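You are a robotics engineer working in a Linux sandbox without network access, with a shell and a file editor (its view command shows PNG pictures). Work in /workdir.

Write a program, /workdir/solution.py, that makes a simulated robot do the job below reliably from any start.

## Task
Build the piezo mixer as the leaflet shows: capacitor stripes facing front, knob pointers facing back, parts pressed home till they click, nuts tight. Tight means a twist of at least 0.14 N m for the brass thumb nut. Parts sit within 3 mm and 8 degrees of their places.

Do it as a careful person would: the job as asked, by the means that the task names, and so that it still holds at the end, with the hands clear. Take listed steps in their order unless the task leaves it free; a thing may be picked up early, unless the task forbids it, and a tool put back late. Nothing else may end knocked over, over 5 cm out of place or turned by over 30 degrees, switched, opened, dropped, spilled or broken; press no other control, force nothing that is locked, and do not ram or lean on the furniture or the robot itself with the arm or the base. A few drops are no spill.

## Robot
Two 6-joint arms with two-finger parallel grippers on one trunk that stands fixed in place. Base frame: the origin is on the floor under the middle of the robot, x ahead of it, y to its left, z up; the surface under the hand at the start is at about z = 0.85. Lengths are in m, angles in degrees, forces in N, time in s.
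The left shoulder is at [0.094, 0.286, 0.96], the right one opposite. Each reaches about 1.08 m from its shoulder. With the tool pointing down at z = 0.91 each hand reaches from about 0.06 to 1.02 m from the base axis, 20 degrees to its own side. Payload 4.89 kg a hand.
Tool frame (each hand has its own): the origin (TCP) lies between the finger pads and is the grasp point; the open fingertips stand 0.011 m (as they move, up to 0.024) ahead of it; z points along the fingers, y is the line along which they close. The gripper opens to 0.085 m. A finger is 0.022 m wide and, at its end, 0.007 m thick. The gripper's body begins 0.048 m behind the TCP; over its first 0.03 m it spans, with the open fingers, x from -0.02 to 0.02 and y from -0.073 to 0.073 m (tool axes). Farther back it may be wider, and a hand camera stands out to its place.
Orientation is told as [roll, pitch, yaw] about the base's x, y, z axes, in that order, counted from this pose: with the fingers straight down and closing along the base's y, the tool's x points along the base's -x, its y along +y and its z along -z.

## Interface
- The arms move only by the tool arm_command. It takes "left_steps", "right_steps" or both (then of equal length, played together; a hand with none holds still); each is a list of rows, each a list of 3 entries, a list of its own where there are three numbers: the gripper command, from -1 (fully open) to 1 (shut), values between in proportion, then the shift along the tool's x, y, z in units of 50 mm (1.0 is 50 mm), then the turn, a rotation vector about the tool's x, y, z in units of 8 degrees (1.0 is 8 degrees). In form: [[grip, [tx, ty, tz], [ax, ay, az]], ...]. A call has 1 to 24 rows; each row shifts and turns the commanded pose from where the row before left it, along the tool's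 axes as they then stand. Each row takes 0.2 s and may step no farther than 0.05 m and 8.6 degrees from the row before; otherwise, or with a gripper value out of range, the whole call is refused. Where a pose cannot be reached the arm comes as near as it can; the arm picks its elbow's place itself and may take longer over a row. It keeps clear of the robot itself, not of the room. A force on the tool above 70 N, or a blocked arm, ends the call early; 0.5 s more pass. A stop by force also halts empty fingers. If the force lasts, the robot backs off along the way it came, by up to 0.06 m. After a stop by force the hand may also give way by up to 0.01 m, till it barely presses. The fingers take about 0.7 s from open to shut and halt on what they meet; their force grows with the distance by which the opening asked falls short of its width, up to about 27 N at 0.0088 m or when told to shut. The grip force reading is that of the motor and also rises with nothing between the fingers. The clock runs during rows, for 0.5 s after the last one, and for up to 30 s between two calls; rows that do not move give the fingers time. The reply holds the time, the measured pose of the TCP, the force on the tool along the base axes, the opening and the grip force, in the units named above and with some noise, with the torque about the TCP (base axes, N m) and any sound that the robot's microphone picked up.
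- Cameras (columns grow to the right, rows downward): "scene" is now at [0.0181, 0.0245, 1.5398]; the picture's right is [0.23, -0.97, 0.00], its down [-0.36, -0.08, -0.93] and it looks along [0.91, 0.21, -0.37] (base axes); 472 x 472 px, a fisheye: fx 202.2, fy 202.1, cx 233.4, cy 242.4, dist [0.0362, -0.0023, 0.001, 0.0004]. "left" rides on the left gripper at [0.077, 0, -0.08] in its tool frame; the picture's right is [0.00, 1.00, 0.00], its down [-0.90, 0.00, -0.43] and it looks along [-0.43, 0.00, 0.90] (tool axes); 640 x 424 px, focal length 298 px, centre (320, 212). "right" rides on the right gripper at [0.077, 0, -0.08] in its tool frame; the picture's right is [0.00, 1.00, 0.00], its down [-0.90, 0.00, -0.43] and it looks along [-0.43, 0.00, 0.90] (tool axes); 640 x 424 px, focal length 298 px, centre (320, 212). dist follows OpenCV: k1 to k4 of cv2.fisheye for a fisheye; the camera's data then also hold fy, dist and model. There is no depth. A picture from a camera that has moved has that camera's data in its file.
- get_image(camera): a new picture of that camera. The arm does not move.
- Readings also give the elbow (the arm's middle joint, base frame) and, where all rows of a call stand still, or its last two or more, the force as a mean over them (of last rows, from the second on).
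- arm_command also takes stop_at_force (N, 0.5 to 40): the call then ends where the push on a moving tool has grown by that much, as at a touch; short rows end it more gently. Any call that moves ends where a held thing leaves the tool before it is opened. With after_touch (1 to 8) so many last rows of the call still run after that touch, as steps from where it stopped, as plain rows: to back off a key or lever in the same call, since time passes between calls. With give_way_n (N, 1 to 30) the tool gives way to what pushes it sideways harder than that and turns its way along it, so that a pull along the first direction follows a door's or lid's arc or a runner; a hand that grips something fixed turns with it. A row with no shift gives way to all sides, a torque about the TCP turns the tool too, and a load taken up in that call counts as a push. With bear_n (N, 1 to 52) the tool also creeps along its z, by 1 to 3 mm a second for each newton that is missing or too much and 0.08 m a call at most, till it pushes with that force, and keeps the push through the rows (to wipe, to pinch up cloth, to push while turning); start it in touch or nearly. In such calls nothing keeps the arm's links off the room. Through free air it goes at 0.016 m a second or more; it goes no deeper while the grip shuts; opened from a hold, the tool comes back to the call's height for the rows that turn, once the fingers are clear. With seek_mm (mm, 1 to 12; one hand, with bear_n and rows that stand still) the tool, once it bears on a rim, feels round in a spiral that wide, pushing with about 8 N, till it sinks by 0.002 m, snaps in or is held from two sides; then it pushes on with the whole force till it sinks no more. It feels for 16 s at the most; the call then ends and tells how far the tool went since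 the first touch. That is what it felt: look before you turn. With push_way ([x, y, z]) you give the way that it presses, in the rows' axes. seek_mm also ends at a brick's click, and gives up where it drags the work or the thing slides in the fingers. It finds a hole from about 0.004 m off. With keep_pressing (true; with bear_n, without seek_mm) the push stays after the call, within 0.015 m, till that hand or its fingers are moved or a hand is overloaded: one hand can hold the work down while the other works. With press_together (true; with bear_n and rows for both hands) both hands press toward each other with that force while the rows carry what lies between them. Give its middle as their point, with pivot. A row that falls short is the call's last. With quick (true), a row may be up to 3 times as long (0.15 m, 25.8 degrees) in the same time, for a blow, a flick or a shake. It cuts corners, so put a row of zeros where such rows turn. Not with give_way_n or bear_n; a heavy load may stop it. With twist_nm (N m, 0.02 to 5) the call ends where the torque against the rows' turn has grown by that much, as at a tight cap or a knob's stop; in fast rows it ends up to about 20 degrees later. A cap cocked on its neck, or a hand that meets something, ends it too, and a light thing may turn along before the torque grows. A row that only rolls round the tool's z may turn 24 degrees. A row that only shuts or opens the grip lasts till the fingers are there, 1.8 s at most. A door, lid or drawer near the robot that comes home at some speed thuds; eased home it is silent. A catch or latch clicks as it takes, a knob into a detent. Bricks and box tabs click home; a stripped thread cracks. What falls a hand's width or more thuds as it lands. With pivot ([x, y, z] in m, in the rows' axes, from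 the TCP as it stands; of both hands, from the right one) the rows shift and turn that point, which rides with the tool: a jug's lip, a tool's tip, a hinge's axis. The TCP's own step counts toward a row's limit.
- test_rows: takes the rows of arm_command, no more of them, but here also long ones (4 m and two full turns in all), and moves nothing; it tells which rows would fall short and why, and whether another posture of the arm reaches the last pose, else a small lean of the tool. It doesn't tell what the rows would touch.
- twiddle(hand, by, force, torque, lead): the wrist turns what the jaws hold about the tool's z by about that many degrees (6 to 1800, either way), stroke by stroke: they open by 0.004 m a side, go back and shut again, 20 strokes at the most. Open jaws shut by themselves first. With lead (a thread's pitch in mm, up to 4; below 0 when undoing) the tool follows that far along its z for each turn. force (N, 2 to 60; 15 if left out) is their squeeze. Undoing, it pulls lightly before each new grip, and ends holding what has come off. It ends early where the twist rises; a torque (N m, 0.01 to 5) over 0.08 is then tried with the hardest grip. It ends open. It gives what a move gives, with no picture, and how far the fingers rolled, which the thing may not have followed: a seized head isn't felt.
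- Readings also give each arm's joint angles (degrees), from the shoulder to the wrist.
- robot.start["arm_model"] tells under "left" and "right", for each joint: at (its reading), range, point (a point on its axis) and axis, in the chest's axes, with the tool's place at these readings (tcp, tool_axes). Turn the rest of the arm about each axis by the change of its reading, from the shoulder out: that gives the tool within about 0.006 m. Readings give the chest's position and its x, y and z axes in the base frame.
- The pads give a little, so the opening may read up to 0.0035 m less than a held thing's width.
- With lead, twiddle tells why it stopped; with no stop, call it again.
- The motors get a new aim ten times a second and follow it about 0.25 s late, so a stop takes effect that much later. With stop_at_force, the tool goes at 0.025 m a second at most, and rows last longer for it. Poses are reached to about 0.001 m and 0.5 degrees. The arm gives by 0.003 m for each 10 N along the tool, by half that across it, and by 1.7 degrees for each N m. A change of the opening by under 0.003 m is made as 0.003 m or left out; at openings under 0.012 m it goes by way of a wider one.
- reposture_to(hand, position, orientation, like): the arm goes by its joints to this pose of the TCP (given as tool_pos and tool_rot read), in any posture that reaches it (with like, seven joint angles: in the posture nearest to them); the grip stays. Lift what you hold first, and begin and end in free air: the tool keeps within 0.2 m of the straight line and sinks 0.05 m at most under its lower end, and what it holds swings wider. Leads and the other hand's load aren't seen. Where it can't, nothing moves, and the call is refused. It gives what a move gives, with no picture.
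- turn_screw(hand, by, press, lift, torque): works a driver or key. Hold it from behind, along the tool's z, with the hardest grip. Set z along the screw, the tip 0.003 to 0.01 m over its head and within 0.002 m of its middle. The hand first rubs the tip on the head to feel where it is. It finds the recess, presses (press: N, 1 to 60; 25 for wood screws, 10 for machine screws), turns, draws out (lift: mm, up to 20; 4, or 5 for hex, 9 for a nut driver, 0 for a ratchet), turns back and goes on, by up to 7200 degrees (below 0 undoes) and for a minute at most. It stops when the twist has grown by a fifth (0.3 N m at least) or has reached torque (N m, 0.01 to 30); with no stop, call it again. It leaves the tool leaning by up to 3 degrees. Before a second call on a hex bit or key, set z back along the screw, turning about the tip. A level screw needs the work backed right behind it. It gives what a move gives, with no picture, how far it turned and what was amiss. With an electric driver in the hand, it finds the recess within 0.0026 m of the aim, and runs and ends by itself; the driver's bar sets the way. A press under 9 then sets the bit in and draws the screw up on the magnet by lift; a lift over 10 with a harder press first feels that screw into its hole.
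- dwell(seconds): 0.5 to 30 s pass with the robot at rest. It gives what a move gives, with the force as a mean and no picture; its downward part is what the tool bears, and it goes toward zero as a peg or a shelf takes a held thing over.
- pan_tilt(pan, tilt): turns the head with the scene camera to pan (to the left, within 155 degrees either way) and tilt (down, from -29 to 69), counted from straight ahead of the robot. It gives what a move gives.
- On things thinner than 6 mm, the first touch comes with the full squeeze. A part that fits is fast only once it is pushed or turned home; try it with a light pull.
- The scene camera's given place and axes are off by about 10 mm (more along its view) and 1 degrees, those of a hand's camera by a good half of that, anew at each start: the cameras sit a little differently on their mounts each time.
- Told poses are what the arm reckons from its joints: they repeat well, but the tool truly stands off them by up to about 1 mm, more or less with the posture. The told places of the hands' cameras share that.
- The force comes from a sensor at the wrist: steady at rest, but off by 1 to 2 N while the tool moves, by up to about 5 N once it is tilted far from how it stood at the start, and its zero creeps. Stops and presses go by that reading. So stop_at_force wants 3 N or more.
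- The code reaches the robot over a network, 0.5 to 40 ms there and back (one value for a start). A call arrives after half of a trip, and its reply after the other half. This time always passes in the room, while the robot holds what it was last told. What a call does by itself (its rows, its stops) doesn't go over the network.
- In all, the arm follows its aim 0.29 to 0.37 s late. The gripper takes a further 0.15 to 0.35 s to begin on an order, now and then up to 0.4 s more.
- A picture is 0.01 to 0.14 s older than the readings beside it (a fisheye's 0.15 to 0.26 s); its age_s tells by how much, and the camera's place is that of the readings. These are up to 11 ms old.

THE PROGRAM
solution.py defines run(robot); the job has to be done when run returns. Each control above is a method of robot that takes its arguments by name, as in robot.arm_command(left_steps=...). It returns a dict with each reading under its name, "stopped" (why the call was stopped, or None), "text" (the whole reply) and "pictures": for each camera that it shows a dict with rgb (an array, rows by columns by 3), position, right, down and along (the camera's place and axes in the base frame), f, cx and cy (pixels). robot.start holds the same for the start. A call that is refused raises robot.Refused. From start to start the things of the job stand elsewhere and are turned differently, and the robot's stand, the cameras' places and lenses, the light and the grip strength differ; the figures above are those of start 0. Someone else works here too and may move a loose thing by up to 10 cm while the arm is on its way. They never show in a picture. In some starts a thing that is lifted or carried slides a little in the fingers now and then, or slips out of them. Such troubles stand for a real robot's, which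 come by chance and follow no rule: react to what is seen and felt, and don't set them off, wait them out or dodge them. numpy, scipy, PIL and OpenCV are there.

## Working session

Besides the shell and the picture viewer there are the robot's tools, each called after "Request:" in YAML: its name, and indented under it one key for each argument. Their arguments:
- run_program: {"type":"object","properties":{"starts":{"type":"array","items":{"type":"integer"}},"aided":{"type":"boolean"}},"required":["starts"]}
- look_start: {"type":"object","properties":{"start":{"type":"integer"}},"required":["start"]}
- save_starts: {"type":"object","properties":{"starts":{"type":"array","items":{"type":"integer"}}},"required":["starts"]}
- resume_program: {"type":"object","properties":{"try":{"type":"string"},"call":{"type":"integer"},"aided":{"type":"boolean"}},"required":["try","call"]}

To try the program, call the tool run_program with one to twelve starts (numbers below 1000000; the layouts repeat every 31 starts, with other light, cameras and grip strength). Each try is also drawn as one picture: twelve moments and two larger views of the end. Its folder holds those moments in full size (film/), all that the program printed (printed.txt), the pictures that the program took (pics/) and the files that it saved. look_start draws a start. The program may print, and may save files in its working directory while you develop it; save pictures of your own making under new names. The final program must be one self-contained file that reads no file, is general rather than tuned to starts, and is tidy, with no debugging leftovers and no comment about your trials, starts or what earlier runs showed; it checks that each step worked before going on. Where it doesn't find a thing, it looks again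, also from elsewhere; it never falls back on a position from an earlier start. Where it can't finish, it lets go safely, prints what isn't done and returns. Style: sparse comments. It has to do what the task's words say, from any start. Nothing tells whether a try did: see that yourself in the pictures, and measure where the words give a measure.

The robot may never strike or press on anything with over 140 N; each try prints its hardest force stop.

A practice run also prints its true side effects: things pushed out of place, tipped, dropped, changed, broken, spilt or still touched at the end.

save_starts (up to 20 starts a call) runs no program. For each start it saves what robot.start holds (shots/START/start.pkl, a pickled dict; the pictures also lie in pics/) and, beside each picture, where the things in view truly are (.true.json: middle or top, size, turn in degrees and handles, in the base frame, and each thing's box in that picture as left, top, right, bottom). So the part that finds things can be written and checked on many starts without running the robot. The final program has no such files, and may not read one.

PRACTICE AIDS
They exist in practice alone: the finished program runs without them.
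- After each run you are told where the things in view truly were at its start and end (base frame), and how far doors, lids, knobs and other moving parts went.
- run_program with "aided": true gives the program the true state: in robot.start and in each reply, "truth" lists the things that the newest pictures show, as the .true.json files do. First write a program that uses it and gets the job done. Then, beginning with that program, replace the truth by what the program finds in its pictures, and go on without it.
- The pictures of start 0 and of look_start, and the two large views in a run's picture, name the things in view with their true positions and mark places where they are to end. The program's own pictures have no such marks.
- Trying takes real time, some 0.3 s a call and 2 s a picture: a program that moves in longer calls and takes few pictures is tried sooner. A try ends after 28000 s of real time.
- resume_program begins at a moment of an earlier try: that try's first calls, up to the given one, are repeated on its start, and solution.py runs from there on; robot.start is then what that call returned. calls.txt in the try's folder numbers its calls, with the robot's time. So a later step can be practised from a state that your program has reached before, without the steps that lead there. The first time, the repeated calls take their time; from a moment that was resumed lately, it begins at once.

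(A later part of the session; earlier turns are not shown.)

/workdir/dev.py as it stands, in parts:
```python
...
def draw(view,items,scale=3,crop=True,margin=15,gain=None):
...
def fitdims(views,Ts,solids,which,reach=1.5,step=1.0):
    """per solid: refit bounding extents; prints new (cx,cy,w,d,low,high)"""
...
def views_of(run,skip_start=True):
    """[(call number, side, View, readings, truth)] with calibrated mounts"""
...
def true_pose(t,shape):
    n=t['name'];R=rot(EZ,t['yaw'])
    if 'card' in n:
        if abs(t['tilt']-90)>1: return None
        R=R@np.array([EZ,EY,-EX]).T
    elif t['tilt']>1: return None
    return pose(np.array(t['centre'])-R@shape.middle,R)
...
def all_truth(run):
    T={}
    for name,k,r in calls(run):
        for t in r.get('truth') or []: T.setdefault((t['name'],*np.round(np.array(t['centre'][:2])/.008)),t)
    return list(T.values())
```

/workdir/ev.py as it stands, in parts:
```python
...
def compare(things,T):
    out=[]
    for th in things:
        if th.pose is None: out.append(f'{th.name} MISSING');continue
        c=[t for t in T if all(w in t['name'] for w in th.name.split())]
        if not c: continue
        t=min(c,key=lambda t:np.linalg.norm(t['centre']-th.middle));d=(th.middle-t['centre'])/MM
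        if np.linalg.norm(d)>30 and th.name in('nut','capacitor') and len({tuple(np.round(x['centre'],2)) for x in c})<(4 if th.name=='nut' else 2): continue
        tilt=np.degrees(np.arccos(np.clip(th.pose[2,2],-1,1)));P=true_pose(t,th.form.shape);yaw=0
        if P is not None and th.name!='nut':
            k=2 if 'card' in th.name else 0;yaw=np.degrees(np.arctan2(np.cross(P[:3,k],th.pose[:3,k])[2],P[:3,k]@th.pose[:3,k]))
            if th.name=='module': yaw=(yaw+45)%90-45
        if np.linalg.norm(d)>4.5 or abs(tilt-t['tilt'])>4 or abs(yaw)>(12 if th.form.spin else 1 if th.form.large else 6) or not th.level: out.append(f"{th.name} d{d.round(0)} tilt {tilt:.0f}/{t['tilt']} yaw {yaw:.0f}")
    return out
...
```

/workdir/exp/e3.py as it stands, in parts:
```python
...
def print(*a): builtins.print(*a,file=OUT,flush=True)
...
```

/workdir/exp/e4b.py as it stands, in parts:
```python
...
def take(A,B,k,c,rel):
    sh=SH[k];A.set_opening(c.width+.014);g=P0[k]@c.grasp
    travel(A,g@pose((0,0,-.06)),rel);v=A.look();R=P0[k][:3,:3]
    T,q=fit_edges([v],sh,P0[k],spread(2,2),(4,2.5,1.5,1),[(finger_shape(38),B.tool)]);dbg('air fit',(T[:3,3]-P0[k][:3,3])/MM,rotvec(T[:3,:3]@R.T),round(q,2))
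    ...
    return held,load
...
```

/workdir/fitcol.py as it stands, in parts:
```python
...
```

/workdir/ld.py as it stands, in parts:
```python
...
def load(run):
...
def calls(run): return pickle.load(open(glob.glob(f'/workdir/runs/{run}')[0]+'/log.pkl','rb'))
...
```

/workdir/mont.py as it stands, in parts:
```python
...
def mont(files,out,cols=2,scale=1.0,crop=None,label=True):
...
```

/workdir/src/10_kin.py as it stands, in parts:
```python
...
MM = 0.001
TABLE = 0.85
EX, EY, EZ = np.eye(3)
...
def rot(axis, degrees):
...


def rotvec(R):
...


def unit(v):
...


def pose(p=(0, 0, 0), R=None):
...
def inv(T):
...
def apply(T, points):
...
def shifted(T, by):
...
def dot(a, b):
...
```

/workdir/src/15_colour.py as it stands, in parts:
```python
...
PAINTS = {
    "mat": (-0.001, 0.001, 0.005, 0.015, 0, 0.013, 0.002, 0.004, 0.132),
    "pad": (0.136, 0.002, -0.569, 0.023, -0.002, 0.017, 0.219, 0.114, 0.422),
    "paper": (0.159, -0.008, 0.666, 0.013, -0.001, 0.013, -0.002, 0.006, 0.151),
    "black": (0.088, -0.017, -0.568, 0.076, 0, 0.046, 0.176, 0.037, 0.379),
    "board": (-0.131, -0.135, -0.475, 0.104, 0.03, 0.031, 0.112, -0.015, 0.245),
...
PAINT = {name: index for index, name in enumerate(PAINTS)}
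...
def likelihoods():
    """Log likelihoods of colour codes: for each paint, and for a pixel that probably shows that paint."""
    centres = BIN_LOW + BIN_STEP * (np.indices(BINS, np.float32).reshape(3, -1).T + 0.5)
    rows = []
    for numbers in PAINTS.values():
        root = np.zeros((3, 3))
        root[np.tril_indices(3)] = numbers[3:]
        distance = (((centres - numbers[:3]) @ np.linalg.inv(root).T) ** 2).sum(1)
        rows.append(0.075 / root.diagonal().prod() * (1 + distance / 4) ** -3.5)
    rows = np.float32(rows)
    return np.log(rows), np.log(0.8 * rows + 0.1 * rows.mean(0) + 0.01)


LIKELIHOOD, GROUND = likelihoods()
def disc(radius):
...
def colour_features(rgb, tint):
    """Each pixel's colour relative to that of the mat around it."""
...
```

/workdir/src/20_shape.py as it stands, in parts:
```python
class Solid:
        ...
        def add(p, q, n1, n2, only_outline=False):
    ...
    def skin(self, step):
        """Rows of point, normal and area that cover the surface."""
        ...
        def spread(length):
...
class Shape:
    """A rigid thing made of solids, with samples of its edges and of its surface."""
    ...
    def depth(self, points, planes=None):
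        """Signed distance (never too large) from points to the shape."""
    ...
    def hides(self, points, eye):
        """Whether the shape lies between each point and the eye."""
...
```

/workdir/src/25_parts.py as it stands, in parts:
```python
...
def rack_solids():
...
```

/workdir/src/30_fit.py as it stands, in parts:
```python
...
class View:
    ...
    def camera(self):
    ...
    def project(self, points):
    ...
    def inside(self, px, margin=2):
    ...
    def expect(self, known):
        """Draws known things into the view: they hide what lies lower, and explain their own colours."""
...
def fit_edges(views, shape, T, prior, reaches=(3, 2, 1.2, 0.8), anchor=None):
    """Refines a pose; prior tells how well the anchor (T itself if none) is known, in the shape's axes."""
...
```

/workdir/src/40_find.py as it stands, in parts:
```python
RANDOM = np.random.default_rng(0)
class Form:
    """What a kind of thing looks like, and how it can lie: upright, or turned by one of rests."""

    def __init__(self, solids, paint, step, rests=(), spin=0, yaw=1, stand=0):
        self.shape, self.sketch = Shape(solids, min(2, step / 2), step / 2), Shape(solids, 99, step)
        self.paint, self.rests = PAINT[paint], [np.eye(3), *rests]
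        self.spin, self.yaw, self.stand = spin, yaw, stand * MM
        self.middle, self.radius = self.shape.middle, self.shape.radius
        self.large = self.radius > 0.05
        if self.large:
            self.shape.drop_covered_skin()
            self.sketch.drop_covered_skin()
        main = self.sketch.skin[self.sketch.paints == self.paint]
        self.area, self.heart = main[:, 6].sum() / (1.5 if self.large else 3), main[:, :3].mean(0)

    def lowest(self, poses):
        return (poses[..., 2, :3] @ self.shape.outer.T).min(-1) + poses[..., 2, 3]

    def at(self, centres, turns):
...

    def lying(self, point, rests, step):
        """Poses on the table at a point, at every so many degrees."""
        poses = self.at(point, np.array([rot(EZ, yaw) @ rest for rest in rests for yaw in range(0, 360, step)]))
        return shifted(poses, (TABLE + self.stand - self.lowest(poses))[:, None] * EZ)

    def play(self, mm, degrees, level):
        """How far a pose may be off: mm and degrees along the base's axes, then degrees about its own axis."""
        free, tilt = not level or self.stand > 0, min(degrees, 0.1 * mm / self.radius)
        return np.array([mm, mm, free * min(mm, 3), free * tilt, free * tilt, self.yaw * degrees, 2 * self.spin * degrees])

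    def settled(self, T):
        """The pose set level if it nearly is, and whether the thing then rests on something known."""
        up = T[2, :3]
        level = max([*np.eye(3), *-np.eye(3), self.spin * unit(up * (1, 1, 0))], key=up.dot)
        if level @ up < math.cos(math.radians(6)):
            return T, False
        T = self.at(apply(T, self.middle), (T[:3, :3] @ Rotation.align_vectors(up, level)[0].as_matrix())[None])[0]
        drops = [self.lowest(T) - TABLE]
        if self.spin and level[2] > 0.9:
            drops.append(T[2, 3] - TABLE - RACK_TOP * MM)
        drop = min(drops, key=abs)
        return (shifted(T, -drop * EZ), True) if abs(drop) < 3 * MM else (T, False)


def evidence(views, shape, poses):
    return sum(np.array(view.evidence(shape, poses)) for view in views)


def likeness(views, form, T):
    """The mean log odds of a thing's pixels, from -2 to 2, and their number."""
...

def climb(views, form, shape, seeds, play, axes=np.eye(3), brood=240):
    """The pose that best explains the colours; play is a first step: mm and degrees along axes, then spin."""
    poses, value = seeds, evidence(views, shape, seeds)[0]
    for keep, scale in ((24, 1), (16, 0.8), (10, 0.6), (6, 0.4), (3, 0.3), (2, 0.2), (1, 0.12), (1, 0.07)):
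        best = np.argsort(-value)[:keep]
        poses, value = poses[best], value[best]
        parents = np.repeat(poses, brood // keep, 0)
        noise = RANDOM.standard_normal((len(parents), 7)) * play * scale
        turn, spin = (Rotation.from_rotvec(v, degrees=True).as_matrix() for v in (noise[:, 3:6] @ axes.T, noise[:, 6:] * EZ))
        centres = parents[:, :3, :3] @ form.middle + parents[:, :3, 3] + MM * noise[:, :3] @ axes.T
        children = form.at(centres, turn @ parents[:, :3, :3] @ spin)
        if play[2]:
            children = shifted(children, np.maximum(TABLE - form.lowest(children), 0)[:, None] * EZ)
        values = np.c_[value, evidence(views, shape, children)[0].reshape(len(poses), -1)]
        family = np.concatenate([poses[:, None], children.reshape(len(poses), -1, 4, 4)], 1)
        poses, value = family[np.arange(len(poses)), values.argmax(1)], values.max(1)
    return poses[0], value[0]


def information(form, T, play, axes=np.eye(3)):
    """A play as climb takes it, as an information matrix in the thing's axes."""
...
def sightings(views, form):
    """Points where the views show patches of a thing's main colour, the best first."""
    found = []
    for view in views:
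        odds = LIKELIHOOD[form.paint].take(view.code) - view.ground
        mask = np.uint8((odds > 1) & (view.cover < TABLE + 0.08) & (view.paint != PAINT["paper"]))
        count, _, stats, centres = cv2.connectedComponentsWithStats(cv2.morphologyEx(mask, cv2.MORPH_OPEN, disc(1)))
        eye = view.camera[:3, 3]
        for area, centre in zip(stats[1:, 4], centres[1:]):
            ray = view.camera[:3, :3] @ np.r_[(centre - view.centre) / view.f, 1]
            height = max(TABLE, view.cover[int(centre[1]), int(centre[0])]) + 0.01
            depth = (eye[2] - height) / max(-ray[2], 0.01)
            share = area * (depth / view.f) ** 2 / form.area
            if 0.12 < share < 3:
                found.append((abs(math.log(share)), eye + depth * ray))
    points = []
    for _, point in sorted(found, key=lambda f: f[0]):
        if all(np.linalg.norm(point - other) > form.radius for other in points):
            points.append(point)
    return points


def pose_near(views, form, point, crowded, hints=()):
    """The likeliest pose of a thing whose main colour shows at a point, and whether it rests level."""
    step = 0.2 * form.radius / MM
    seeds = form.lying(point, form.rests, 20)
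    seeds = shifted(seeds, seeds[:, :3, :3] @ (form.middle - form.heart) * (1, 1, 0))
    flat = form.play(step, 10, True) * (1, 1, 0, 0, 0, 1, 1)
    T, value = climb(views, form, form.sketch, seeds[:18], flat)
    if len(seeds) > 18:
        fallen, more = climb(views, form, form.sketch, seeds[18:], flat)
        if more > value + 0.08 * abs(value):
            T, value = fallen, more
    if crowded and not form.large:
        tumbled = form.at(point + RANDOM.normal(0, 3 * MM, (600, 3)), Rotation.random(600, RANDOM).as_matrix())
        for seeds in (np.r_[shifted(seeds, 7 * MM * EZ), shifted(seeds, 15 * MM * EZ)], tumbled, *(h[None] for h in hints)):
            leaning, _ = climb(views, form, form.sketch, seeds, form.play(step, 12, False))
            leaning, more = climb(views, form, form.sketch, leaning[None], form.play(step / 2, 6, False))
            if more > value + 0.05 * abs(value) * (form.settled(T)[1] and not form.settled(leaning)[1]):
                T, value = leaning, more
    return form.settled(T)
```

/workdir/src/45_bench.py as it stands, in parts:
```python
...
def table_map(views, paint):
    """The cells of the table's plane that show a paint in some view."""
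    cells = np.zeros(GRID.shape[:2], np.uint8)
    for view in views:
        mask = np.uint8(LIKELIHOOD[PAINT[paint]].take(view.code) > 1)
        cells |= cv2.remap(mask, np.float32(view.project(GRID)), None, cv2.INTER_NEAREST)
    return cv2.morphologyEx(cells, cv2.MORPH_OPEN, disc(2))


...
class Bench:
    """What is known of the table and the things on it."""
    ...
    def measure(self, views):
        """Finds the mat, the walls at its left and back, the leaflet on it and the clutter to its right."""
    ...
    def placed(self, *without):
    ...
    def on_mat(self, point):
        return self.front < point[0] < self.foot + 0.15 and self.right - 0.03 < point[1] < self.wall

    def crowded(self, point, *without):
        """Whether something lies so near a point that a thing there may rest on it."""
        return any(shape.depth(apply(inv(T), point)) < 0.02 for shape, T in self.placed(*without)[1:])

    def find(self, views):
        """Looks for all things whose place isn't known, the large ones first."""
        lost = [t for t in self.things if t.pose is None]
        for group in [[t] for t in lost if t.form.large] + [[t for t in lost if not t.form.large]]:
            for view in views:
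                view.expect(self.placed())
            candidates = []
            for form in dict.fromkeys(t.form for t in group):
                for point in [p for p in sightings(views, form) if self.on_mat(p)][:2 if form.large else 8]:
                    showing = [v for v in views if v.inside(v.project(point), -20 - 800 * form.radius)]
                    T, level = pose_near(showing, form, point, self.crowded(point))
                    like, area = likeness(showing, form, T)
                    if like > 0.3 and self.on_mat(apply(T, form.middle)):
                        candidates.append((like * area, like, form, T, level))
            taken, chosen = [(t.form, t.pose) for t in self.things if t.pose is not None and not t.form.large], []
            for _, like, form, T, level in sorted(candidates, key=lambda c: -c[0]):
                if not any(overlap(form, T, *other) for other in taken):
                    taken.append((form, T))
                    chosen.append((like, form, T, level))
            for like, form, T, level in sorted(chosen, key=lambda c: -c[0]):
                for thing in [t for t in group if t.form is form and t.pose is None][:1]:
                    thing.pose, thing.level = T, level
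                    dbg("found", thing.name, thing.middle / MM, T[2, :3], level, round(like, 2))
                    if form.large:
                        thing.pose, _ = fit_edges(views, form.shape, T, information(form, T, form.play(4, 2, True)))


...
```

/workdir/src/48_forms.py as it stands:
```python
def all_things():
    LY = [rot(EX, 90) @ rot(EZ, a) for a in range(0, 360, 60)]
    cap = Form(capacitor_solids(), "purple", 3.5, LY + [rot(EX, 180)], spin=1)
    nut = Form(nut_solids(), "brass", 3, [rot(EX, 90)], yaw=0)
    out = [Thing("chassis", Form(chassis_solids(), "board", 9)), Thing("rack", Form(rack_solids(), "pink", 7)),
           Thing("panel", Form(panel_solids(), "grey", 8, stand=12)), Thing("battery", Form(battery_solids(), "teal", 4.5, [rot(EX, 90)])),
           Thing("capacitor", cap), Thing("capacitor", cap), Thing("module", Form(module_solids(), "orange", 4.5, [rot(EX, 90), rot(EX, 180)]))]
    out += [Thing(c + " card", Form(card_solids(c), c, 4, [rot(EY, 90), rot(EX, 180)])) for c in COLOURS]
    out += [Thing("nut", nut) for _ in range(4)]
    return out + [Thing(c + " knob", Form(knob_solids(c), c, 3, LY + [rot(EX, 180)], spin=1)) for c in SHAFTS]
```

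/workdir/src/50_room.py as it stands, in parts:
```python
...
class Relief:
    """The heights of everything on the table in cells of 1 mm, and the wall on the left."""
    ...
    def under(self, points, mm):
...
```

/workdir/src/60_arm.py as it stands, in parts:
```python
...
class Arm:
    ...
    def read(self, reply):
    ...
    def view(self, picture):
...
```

```bash
cd /workdir && python - <<'E'
s=open('src/40_find.py').read()
a=s.index('    def lowest');b=s.index('    def at(')
s=s[:a]+'''    def gap(self, poses, ground):
        """How far the thing is above the table, or above the relief of what lies there; pins may sink into that."""
        poses = np.reshape(poses, (-1, 4, 4))
        gap = (poses[:, 2, :3] @ self.shape.outer.T).min(1) + poses[:, 2, 3] - TABLE - self.stand
        if ground is None:
            return gap
        points = self.body @ poses[:, :3, :3].transpose(0, 2, 1) + poses[:, None, :3, 3]
        inner = 0.85 * points + 0.15 * points.mean(1, keepdims=True)
        return np.minimum(gap, (points[..., 2] - ground.under(inner, 0)).min(1))

    def rested(self, poses, ground=None, level=True):
        """The poses lifted out of the ground; level ones are also let down on it."""
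        gap = self.gap(poses, ground)
        return shifted(poses, -(gap if level else np.minimum(gap, 0))[:, None] * EZ)

'''+s[b:]
a=s.index('    def lying');b=s.index('    def play')
s=s[:a]+'''    def lying(self, point, rests, step, ground=None):
        """Level poses at a point, at every so many degrees."""
        turns = np.array([rot(EZ, yaw) @ rest for rest in rests for yaw in range(0, 360, step)])
        return self.rested(self.at(point, turns), ground)

'''+s[b:]
a=s.index('    def settled');b=s.index('def evidence')
s=s[:a]+'''    def settled(self, T, ground):
        """The pose set level on the ground if it nearly is, and whether it is."""
        up = T[2, :3]
        level = max([*np.eye(3), *-np.eye(3), self.spin * unit(up * (1, 1, 0))], key=up.dot)
        upright = self.at(apply(T, self.middle), (T[:3, :3] @ Rotation.align_vectors(up, level)[0].as_matrix())[None])
        if level @ up > math.cos(math.radians(6)) and abs(self.gap(upright, ground)[0]) < 3 * MM:
            return self.rested(upright, ground)[0], True
        return T, False


'''+s[b:]
s=s.replace('''        main = self.sketch''','''        self.body = Shape([s for s in solids if s.seen], 99, 1.5 * step).points
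        main = self.sketch''')
s=s.replace('def climb(views, form, shape, seeds, play, axes=np.eye(3), brood=240):','def climb(views, form, shape, seeds, play, ground=None, axes=np.eye(3), brood=240):')
s=s.replace('''        if play[2]:
            children = shifted(children, np.maximum(TABLE - form.lowest(children), 0)[:, None] * EZ)
''','''        if ground is not None:
            children = form.rested(children, ground, level=play[2] == 0)
''')
s=s.replace('''        count, _, stats, centres = cv2.connectedComponentsWithStats(cv2.morphologyEx(mask, cv2.MORPH_OPEN, disc(1)))
        eye = view.camera[:3, 3]
        for area, centre in zip(stats[1:, 4], centres[1:]):
''','''        mask = cv2.morphologyEx(mask, cv2.MORPH_OPEN, np.ones((2, 2), np.uint8))
        count, label, _, centres = cv2.connectedComponentsWithStats(cv2.dilate(mask, disc(3)))
        eye = view.camera[:3, 3]
        for area, centre in zip(np.bincount(label[mask > 0], minlength=count)[1:], centres[1:]):
''').replace('0.12 < share < 3','0.06 < share < 3')
a=s.index('def pose_near')
s=s[:a]+'''def pose_near(views, form, point, ground=None, hints=()):
    """The likeliest pose of a thing whose main colour shows at a point, and whether it rests level."""
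    step = 0.2 * form.radius / MM
    flat, free = form.play(step, 10, True) * (1, 1, 0, 0, 0, 1, 1), form.play(step, 12, False)
    tries = []
    for rests, handicap in ((form.rests[:1], 0), (form.rests[1:], 0.08))[:len(form.rests)]:
        seeds = form.lying(point, rests, 20)
        seeds = form.rested(shifted(seeds, seeds[:, :3, :3] @ (form.middle - form.heart)), ground)
        tries.append((*climb(views, form, form.sketch, seeds, flat, ground), handicap))
    if ground is not None:
        tumbled = form.at(point + RANDOM.normal(0, 3 * MM, (600, 3)), Rotation.random(600, RANDOM).as_matrix())
        for seeds in (np.array([T for T, _, _ in tries] + list(hints)), form.rested(tumbled, ground, level=False)):
            T, _ = climb(views, form, form.sketch, seeds, free, ground)
            tries.append((*climb(views, form, form.sketch, T[None], free / 2, ground), 0.15))
    return form.settled(max(tries, key=lambda t: t[1] - t[2] * abs(t[1]))[0], ground)
'''
open('src/40_find.py','w').write(s)
s=open('src/45_bench.py').read()
a=s.index('    def crowded');b=s.index('    def find')
s=s[:a]+'''    def ground_at(self, point, form):
        """The relief of the large things if a small thing at a point may rest on one of them."""
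        large = [(t.form.shape, t.pose) for t in self.things if t.form.large and t.pose is not None]
        near = [(shape, T) for shape, T in large if shape.depth(apply(inv(T), point)) < form.radius]
        return Relief(near, self.wall) if near and not form.large else None

'''+s[b:]
s=s.replace('self.crowded(point))','self.ground_at(point, form))').replace('self.right - 0.03 < point[1]','self.right < point[1]')
s=s.replace('''                    thing.pose, thing.level = T, level
''','''                    thing.pose, _ = fit_edges(views, form.shape, T, information(form, T, form.play(2, 3, level)))
                    thing.level = level
''').replace('''                    if form.large:
                        thing.pose, _ = fit_edges(views, form.shape, T, information(form, T, form.play(4, 2, True)))
''','')
open('src/45_bench.py','w').write(s)
s=open('src/48_forms.py').read()
s=s.replace('4, [rot(EY, 90), rot(EX, 180)]','4, [rot(EY, 90), rot(EX, 180)]').replace('[rot(EX, 90)]','[np.eye(3), rot(EX, 90)]').replace('LY + [','[np.eye(3)] + LY + [').replace('[rot(EX, 90), rot(EX, 180)]','[np.eye(3), rot(EX, 90), rot(EX, 180)]')
open('src/48_forms.py','w').write(s)
s=open('src/40_find.py').read()
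s=s.replace('rests=(), spin','rests=(np.eye(3),), spin').replace('PAINT[paint], [np.eye(3), *rests]','PAINT[paint], rests').replace('upright, or turned by one of rests','turned by one of rests, the usual one first')
open('src/40_find.py','w').write(s)
E
sed -i "s/or not th.level:/or not th.level and th.name!='panel':/" ev.py
cat > evall.sh <<'E'
export OMP_NUM_THREADS=1 OPENBLAS_NUM_THREADS=1; (python ev.py 0 1 2 3 4 5 > tmp/o1 2>&1 & python ev.py 6 7 8 9 10 11 > tmp/o2 2>&1; wait); cat tmp/o1 tmp/o2 | sed 's/| s front.*rack yaw |/rack/'
E
bash evall.sh
```

```text
0 | 19 rack -90 | yellow knob d[-2. -3.  0.] tilt 0/0 yaw 12
1 | 22 rack -89 | capacitor d[-1.  2.  1.] tilt 4/0 yaw 11 | capacitor MISSING
2 | 22 rack 89 | panel d[-6. -1.  5.] tilt 1/0 yaw -0 | capacitor d[-1. -3.  1.] tilt 3/0 yaw 11 | green knob d[-2. -1.  0.] tilt 0/0 yaw 17
3 | 26 rack -96
4 | 21 rack -89
5 | 22 rack -92 | capacitor d[ 2.  2. -1.] tilt 5/0 yaw 10 | capacitor d[-0.  1.  4.] tilt 3/0 yaw 4 | nut d[ 4.  3. -0.] tilt 0/0 yaw 0 | yellow knob d[-0.  1.  0.] tilt 0/0 yaw 15
6 | 19 rack -89 | capacitor d[ 0. -0.  1.] tilt 2/0 yaw 8
7 | 20 rack -94 | capacitor MISSING | capacitor MISSING | yellow card MISSING
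8 | 26 rack -90 | panel d[-4.  2.  2.] tilt 1/0 yaw 0 | capacitor d[-1.  0.  0.] tilt 6/0 yaw 11 | capacitor MISSING | yellow knob d[-3.  1.  0.] tilt 0/0 yaw 37 | blue knob d[-3.  2.  0.] tilt 0/0 yaw -16
9 | 20 rack 93 | capacitor d[1. 1. 0.] tilt 2/0 yaw 5 | capacitor MISSING | yellow card d[-3. -4. 11.] tilt 92/77 yaw 0
10 | 19 rack -90 | capacitor MISSING | blue card d[ 2.  2. -0.] tilt 90/90 yaw 7 | red knob d[ 0. -1.  0.] tilt 0/0 yaw -21 | yellow knob d[ 0. -2.  0.] tilt 0/0 yaw 19
11 | 22 rack 98 | capacitor d[-1.  0.  4.] tilt 10/0 yaw 14 | module d[-2. -1.  1.] tilt 0/7 yaw 0 | yellow knob d[-2.  1.  0.] tilt 0/0 yaw 16
```

```bash
cd /workdir && cat > tmp/t.py <<'E'
from dev import *
things=all_things();s=10
V=[v for _,_,v,_,_ in views_of(f'008_start{s}')];B=Bench(things);B.measure(V)
for th,(T,l) in zip(things[:3],pickle.load(open(f'tmp/found{s}.pkl','rb'))): th.pose=T
for v in V: v.expect(B.placed())
f=things[4].form;ims=[]
print(np.array(sightings(V,f)))
for t in all_truth(f'008_start{s}'):
    if 'capac' in t['name']:
        T=true_pose(t,f.shape)
        for i in (3,4):
            v=V[i];T2,val=climb([v],f,f.sketch,T[None],f.play(3,5,True));print(likeness([v],f,T2),(T2-T)[:3,3]/MM)
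            ims.append(cv2.resize(draw(v,[(f.shape,T2)],6),(300,300)))
            u,w=np.rint(v.project(apply(T2,f.middle))).astype(int);c=(slice(w-25,w+25),slice(u-25,u+25))
            o=np.dstack([np.clip(LIKELIHOOD[PAINT[k]].take(v.code)-v.ground,-2,2)[c] for k in ('purple','lid','white')])
            ims.append(cv2.resize(((o+2)*63).astype('u1'),(300,300),interpolation=0))
mont(ims,'tmp/a.png',4)
E
python tmp/t.py
```

```text
[[0.78 0.38 0.87]
 [0.78 0.47 0.87]]
(np.float32(0.6486624), np.float32(595.6842)) [2.78 1.05 0.  ]
(np.float32(0.59896916), np.float32(299.55322)) [1.58 3.26 0.  ]
(np.float32(0.2631585), np.float32(510.09113)) [ 2.74 -0.43  0.  ]
(np.float32(0.01868442), np.float32(352.65714)) [ 1.4  -0.53  0.  ]
```

View /workdir/tmp/a.png

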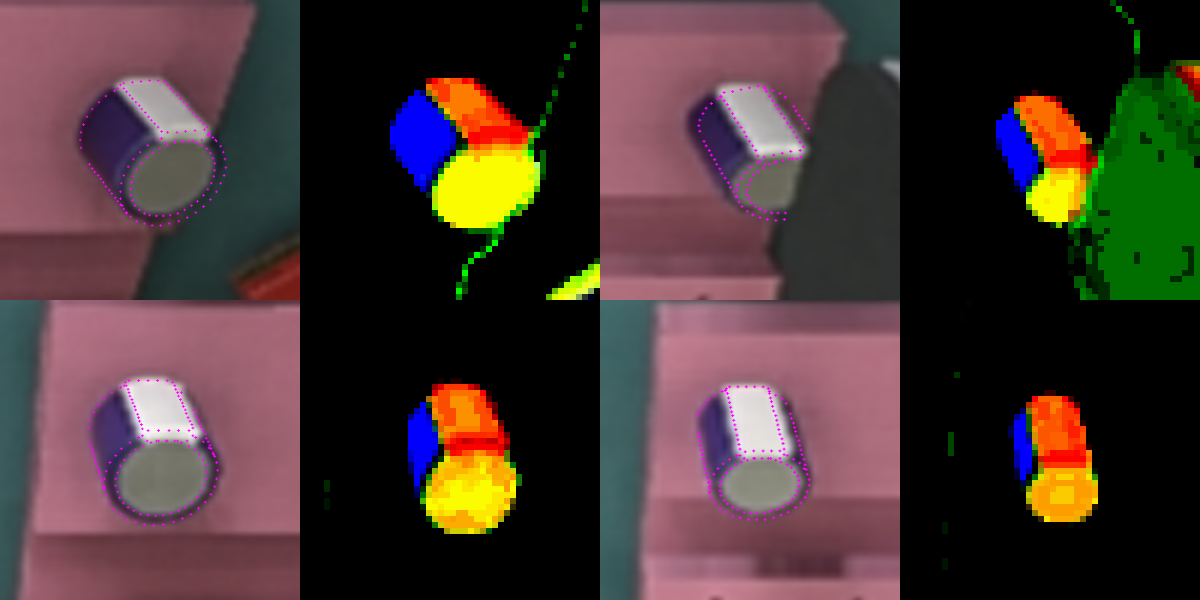

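```bash
cd /workdir && sed -i 's/return np.log(rows), np.log(0.8 \* rows + 0.1 \* rows.mean(0) + 0.01)/other = 0.1 * rows.mean(0) + 0.02\n    return np.log(rows + 0.5 * other), np.log(0.8 * rows + other)/' src/15_colour.py && sed -i 's/LIKELIHOOD\[PAINT\[paint\]\].take(view.code) > 1)/LIKELIHOOD[PAINT[paint]].take(view.code) > 1 + np.log(2 * np.exp(GROUND[PAINT["pink"]].take(view.code))))/' src/45_bench.py && python - <<'E'
s=open('src/45_bench.py').read()
a=s.index('        mask = np.uint8(LIKELIHOOD');b=s.index('        cells |=')
s=s[:a]+'''        mask = np.uint8((LIKELIHOOD[PAINT[paint]] > LIKELIHOOD.min(0) + 1.5).take(view.code))
'''+s[b:]
open('src/45_bench.py','w').write(s)
E
cat > tmp/boot.py <<'E'
from dev import *
S={k:[] for k in PAINT};things=all_things()
for s in range(12):
    run=f'008_start{s}';V=[v for _,_,v,_,_ in views_of(run)];B=Bench(things);B.measure(V)
    for th,(T,l) in zip(things,pickle.load(open(f'tmp/found{s}.pkl','rb'))): th.pose=T if l or th.form.large else None
    for th,t in zip(things[4:6],[t for t in all_truth(run) if 'capac' in t['name']][:2]):
        if t['tilt']==0: th.pose=true_pose(t,th.form.shape)
    for v in V:
        F=colour_features(v.rgb,v.tint);eye=v.camera[:3,3]
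        for th in things:
            if th.pose is None or not v.inside(v.project(th.middle),-50*th.form.large) or np.linalg.norm(eye-th.middle)>.47: continue
            f=th.form;sh=f.shape;v.expect(B.placed(th));T=th.pose
            if not f.large: T,_=climb([v],f,f.sketch,T[None],f.play(1.5,2,True),brood=48)
            T,q=fit_edges([v],sh,T,spread(1,.7),(1.5,1))
            P=apply(T,sh.skin[:,:3]);ok=(dot(unit(eye-P),sh.skin[:,3:6]@T[:3,:3].T)>.3)&v.inside(v.project(P))
            ok[ok]&=~sh.hides(sh.skin[ok,:3],apply(inv(T),eye))
            px=np.rint(v.project(P[ok])).astype(int);vis=v.cover[px[:,1],px[:,0]]<P[ok,2];px=px[vis]
            for k,i in PAINT.items(): m=px[sh.paints[ok][vis]==i];S[k].append(F[m[:,1],m[:,0]][::1+len(m)//300])
        f=F[::8,::8].reshape(-1,3);S['mat'].append(f[np.abs(f[:,:2]).max(1)<.06][::5])
        S['pad'].append(F[340:400:4,100:150:4].reshape(-1,3))
S['paper']=S['grey']
pickle.dump({k:np.concatenate(v) for k,v in S.items()},open('tmp/cols.pkl','wb'))
E
time python tmp/boot.py && python fitcol.py && bash evall.sh
```

```text
23444     "mat": (-0.001, 0.001, 0.005, 0.015, 0, 0.013, 0.002, 0.004, 0.132),
14040     "pad": (0.136, 0.002, -0.569, 0.023, -0.002, 0.017, 0.219, 0.114, 0.422),
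6512     "paper": (0.159, -0.007, 0.686, 0.013, -0.002, 0.013, 0, 0.003, 0.155),
23473     "black": (0.095, -0.01, -0.617, 0.071, 0.002, 0.035, 0.217, 0.017, 0.356),
14106     "board": (-0.145, -0.14, -0.489, 0.099, 0.03, 0.024, 0.108, -0.02, 0.256),
7989     "red": (0.535, -0.017, 0.037, 0.068, -0.003, 0.014, 0.004, 0.004, 0.157),
8780     "yellow": (0.271, -0.22, 0.427, 0.028, -0.029, 0.026, 0.027, 0.016, 0.161),
8654     "green": (-0.154, -0.185, -0.172, 0.047, 0.024, 0.023, 0.064, -0.022, 0.154),
8178     "blue": (-0.036, 0.214, -0.041, 0.031, -0.019, 0.029, 0.067, 0.026, 0.154),
9772     "white": (0.165, -0.016, 0.657, 0.024, 0.001, 0.02, 0.085, 0.062, 0.229),
5713     "steel": (0.083, -0.014, -0.089, 0.064, 0.004, 0.024, 0.303, 0.047, 0.271),
16212     "brass": (0.25, -0.156, -0.026, 0.064, -0.015, 0.03, 0.16, 0.076, 0.195),
8323     "teal": (-0.118, -0.002, -0.46, 0.072, 0.003, 0.029, 0.161, 0.244, 0.394),
4218     "purple": (0.214, 0.102, -0.056, 0.049, 0.025, 0.064, -0.108, -0.168, 0.223),
3194     "lid": (0.159, -0.02, 0.219, 0.013, 0.001, 0.02, 0, -0.011, 0.175),
3334     "orange": (0.417, -0.128, 0.285, 0.043, -0.02, 0.015, 0.049, -0.005, 0.151),
6512     "grey": (0.159, -0.007, 0.686, 0.013, -0.002, 0.013, 0, 0.003, 0.155),
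1587     "cream": (0.196, -0.065, 0.805, 0.015, -0.004, 0.014, 0.005, 0.005, 0.16),
3727     "contacts": (0.151, -0.112, -0.17, 0.06, -0.02, 0.024, 0.089, 0.001, 0.194),
5684     "pink": (0.31, 0.031, 0.476, 0.016, 0, 0.012, -0.024, -0.012, 0.184),
0 | 20 rack -90 | red knob d[-1. -2.  0.] tilt 0/0 yaw -18
1 | 24 rack 90 | yellow knob d[ 1. -1.  0.] tilt 0/0 yaw 56
2 | 23 rack 89 | panel d[-5. -0.  5.] tilt 1/0 yaw -0 | yellow knob d[ 1. -0.  0.] tilt 0/0 yaw 26 | green knob d[-2. -1.  0.] tilt 0/0 yaw 20
3 | 27 rack -96
4 | 24 rack -89
5 | 21 rack -92 | chassis d[ 3.  4. -1.] tilt 0/0 yaw 0 | nut d[ 4.  3. -0.] tilt 0/0 yaw 0 | yellow knob d[-0.  2.  0.] tilt 0/0 yaw 24
6 | 20 rack -89
7 | 23 rack -94 | yellow card d[-0.  5.  0.] tilt 90/39 yaw 0
8 | 29 rack -90 | panel d[-4.  2.  3.] tilt 0/0 yaw 0 | yellow knob d[-3.  1.  0.] tilt 0/0 yaw 25 | blue knob d[-2.  2.  0.] tilt 0/0 yaw -14
9 | 20 rack 93 | capacitor d[2. 1. 0.] tilt 4/0 yaw 7 | yellow card MISSING | yellow knob d[-138.  505.   15.] tilt 28/0 yaw 135
10 | 19 rack -90 | yellow knob d[ 0. -2.  0.] tilt 0/0 yaw -17
11 | 21 rack 98 | module d[-2. -1.  1.] tilt 0/7 yaw 0 | yellow knob d[-2.  1.  0.] tilt 0/0 yaw 16
real	0m44.019s
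user	0m38.576s
sys	0m6.546s
```

```bash
cd /workdir && cat > tmp/t.py <<'E'
from dev import *
things=all_things();f=things[1].form;VV=[];TT=[];ims=[]
for s in range(12):
    V=[v for _,_,v,_,_ in views_of(f'008_start{s}')];F=pickle.load(open(f'tmp/found{s}.pkl','rb'));T=F[1][0]
    r=[fit_edges(V,f.shape,T@pose(R=rot(EZ,a)),spread([2,2,1],[.1,.1,2])) for a in (0,180)]
    print(s,int(rotvec(T[:3,:3])[2]),[round(x[1],2) for x in r]);T=max(r,key=lambda x:x[1])[0]
    for i in (0,1,3,4):
        if V[i].inside(V[i].project(T[:3,3])): VV.append(V[i]);TT.append(fit_edges([V[i]],f.shape,T,spread([2,2,.3],[.1,.1,1]))[0])
    if s in(6,9): ims+=[draw(V[i],[(f.shape,T)],3) for i in (3,4)]
so=rack_solids();fitdims(VV,TT,so,range(len(so)))
mont(ims,'tmp/a.png',2)
E
python tmp/t.py
```

```text
0 -90 [0.56, 0.47]
1 90 [0.43, 0.5]
2 89 [0.38, 0.44]
3 -96 [0.64, 0.55]
4 -89 [0.65, 0.56]
5 -92 [0.53, 0.45]
6 -89 [0.57, 0.49]
7 -94 [0.5, 0.38]
8 -90 [0.39, 0.31]
9 93 [0.43, 0.51]
10 -90 [0.55, 0.47]
11 98 [0.4, 0.47]
0 pink c [-0.3 -0.1] s [136.7 124.1] z 2.7 2.9 n 4305
1 pink c [  0.7 -36.4] s [135.6  51.9] z 3.3 16.0 n 6201
2 pink c [-0.2 41.8] s [137.  43.] z 4.6 13.1 n 4210
3 black c [-49.2  41.9] s [ 0.  30.3] z 14.8 14.8 n 865
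4 black c [-15.6  41.4] s [ 0.  30.3] z 14.2 14.3 n 1084
5 black c [16.9 41. ] s [ 2.8 30.1] z 14.1 14.2 n 1323
6 black c [49.4 41.3] s [ 0.  30.3] z 14.0 14.0 n 1305
```

View /workdir/tmp/a.png

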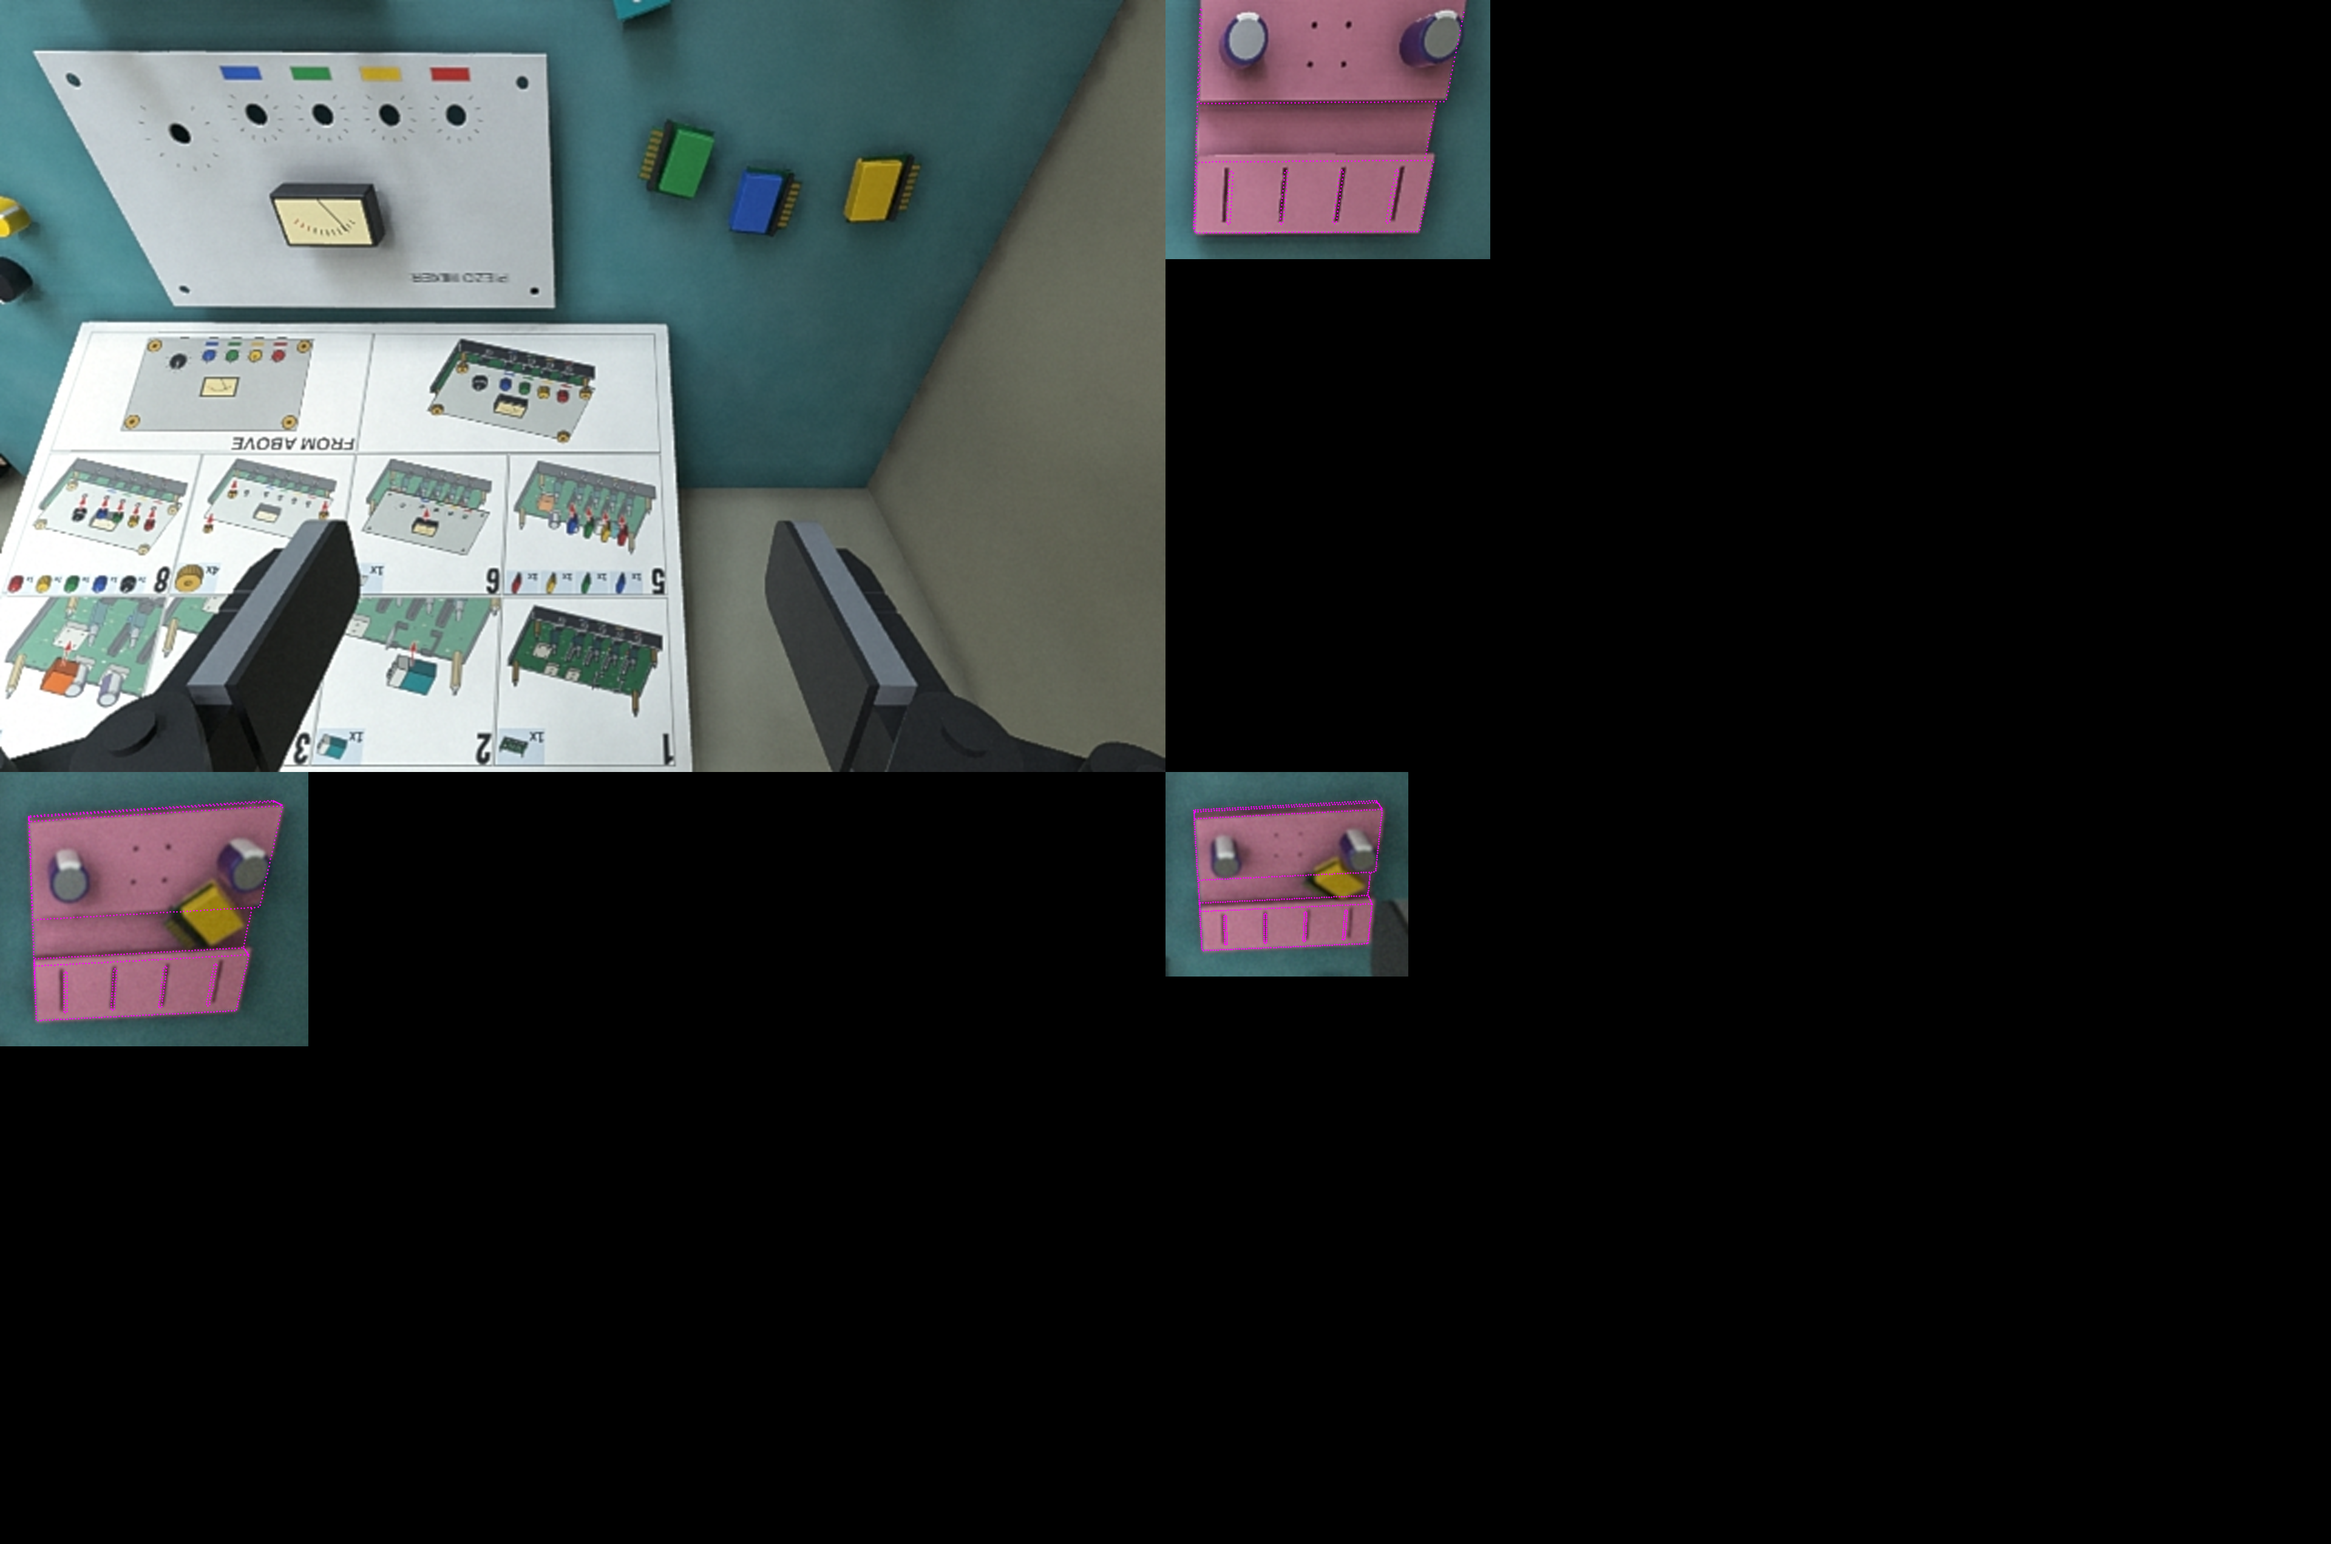

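```bash
cd /workdir
cat > tmp/t.py <<'E'
from dev import *
C=calls('006_start0');seen=set()
for n,(name,k,r) in enumerate(C):
    if name=='twiddle': print(n,k,r['time'],r['left_torque'],r['left_gripper_width'],r['left_joint angles'][-1],r['stopped'],'|',[l for l in r['text'].split('\n') if not l.startswith(('time','left','right','chest','head'))])
    elif name=='arm_command' and (r['stopped'] or 'heard' in r['text']):
        key=(r['stopped'] or '')[:25]+str('heard' in r['text'])
        if key not in seen: seen.add(key);print(n,r['stopped'],'|',[l for l in r['text'].split('\n') if not l.startswith(('time','left','right','chest','head'))],set(r)-set(C[1][2]))
print([r['left_torque'][2] for n,k,r in C[300:330] if 'left_torque' in r])
print(C[1][2].keys())
E
python tmp/t.py
```

```text
13 stopped in row 5 (left hand): the force on the tool changed by as much as was asked; the commanded pose now lies on the row's line, as far along as the tool got | ["stopped in row 5 (left hand): the force on the tool changed by as much as was asked; the commanded pose now lies on the row's line, as far along as the tool got"] {"left joints allow a turn about the tool's z of", 'stopped in row 5 (left hand)'}
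16 stopped in row 6 (left hand): the force on the tool changed by as much as was asked; the commanded pose now lies on the row's line, as far along as the tool got | ["stopped in row 6 (left hand): the force on the tool changed by as much as was asked; the commanded pose now lies on the row's line, as far along as the tool got"] {"left joints allow a turn about the tool's z of", 'stopped in row 6 (left hand)'}
19 stopped in row 3 (left hand): the force on the tool changed by as much as was asked; the commanded pose now lies on the row's line, as far along as the tool got | ["stopped in row 3 (left hand): the force on the tool changed by as much as was asked; the commanded pose now lies on the row's line, as far along as the tool got"] {'stopped in row 3 (left hand)', "left joints allow a turn about the tool's z of"}
30 None | ['heard: snap'] {'heard', 'left_mean force', 'right_mean force', "left joints allow a turn about the tool's z of"}
59 stopped in row 4 (left hand): the force on the tool changed by as much as was asked; the commanded pose now lies on the row's line, as far along as the tool got | ["stopped in row 4 (left hand): the force on the tool changed by as much as was asked; the commanded pose now lies on the row's line, as far along as the tool got"] {"left joints allow a turn about the tool's z of", 'stopped in row 4 (left hand)'}
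85 stopped in row 7 (left hand): the force on the tool changed by as much as was asked; the commanded pose now lies on the row's line, as far along as the tool got | ["stopped in row 7 (left hand): the force on the tool changed by as much as was asked; the commanded pose now lies on the row's line, as far along as the tool got"] {"left joints allow a turn about the tool's z of", 'stopped in row 7 (left hand)'}
96 stopped in row 6 (left hand): it sank and bears again, or is held from two sides; the commanded pose is now the measured one | ['the left tool went since the first touch: [-0.0012, -0.0015, -0.0065]', 'heard: snap', 'stopped in row 6 (left hand): it sank and bears again, or is held from two sides; the commanded pose is now the measured one'] {'left_mean force', 'the left tool went since the first touch', 'heard', 'right_mean force', "left joints allow a turn about the tool's z of", 'stopped in row 6 (left hand)'}
138 stopped in row 8 (left hand): the force on the tool changed by as much as was asked; the commanded pose now lies on the row's line, as far along as the tool got | ["stopped in row 8 (left hand): the force on the tool changed by as much as was asked; the commanded pose now lies on the row's line, as far along as the tool got"] {"left joints allow a turn about the tool's z of", 'stopped in row 8 (left hand)'}
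303 stopped in row 10 (left hand): the force on the tool changed by as much as was asked; the commanded pose now lies on the row's line, as far along as the tool got | ["stopped in row 10 (left hand): the force on the tool changed by as much as was asked; the commanded pose now lies on the row's line, as far along as the tool got"] {"left joints allow a turn about the tool's z of", 'stopped in row 10 (left hand)'}
330 stopped in row 9 (left hand): the force on the tool changed by as much as was asked; the commanded pose now lies on the row's line, as far along as the tool got | ["stopped in row 9 (left hand): the force on the tool changed by as much as was asked; the commanded pose now lies on the row's line, as far along as the tool got"] {"left joints allow a turn about the tool's z of", 'stopped in row 9 (left hand)'}
335 {'hand': 'left', 'by': 720, 'lead': 0.8, 'torque': 0.2} 542.8 [-0.19, -0.05, 0.01] 0.0312 -94.1 None | ['fingers rolled: 720.0', 'strokes: 5']
336 {'hand': 'left', 'by': 720, 'lead': 0.8, 'torque': 0.2} 594.6 [-0.2, 0.08, 0.02] 0.0312 -94.2 None | ['fingers rolled: 720.0', 'strokes: 5']
337 {'hand': 'left', 'by': 720, 'lead': 0.8, 'torque': 0.2} 645.1 [-0.11, 0.02, 0.01] 0.0312 -93.6 None | ['fingers rolled: 720.0', 'strokes: 5']
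338 {'hand': 'left', 'by': 720, 'lead': 0.8, 'torque': 0.2} 681.5 [-0.21, -0.08, 0.02] 0.0312 -51.5 the twist at the wrist rose to the torque asked for | ['fingers rolled: 179.0', 'strokes: 4', 'stopped: the twist at the wrist rose to the torque asked for']
356 {'hand': 'left', 'by': 720, 'lead': 1.5, 'torque': 0.2} 750.1 [-0.21, -0.09, 0.02] 0.0312 -79.5 None | ['fingers rolled: 720.0', 'strokes: 5']
357 {'hand': 'left', 'by': 720, 'lead': 1.5, 'torque': 0.2} 801.6 [-0.13, -0.08, 0.02] 0.0312 -79.6 None | ['fingers rolled: 720.0', 'strokes: 5']
358 {'hand': 'left', 'by': 720, 'lead': 1.5, 'torque': 0.2} 852.6 [-0.18, -0.1, 0.01] 0.0312 -79.1 None | ['fingers rolled: 720.0', 'strokes: 5']
359 {'hand': 'left', 'by': 720, 'lead': 1.5, 'torque': 0.2} 876.1 [-0.12, -0.18, 0.02] 0.0312 13.1 the twist at the wrist rose to the torque asked for | ['fingers rolled: 79.0', 'strokes: 3', 'stopped: the twist at the wrist rose to the torque asked for']
[0.03, 0.02, -0.04, 0.01, 0.01, 0.0, 0.01, 0.01, 0.01, -0.06, -0.22, 0.03, 0.0, 0.02, 0.0, 0.01, 0.02, 0.01, 0.01, 0.01, 0.03, 0.02, 0.02, 0.02]
dict_keys(['stopped', 'text', 'time', 'left_tool_pos', 'left_tool_rot', 'left_force', 'left_torque', 'left_gripper_width', 'left_gripper_force', 'left_joint angles', 'left_elbow', 'right_tool_pos', 'right_tool_rot', 'right_force', 'right_torque', 'right_gripper_width', 'right_gripper_force', 'right_joint angles', 'right_elbow', "right joints allow a turn about the tool's z of", 'chest position', 'chest axes', 'head pan, tilt', 'truth', 'pictures'])
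```

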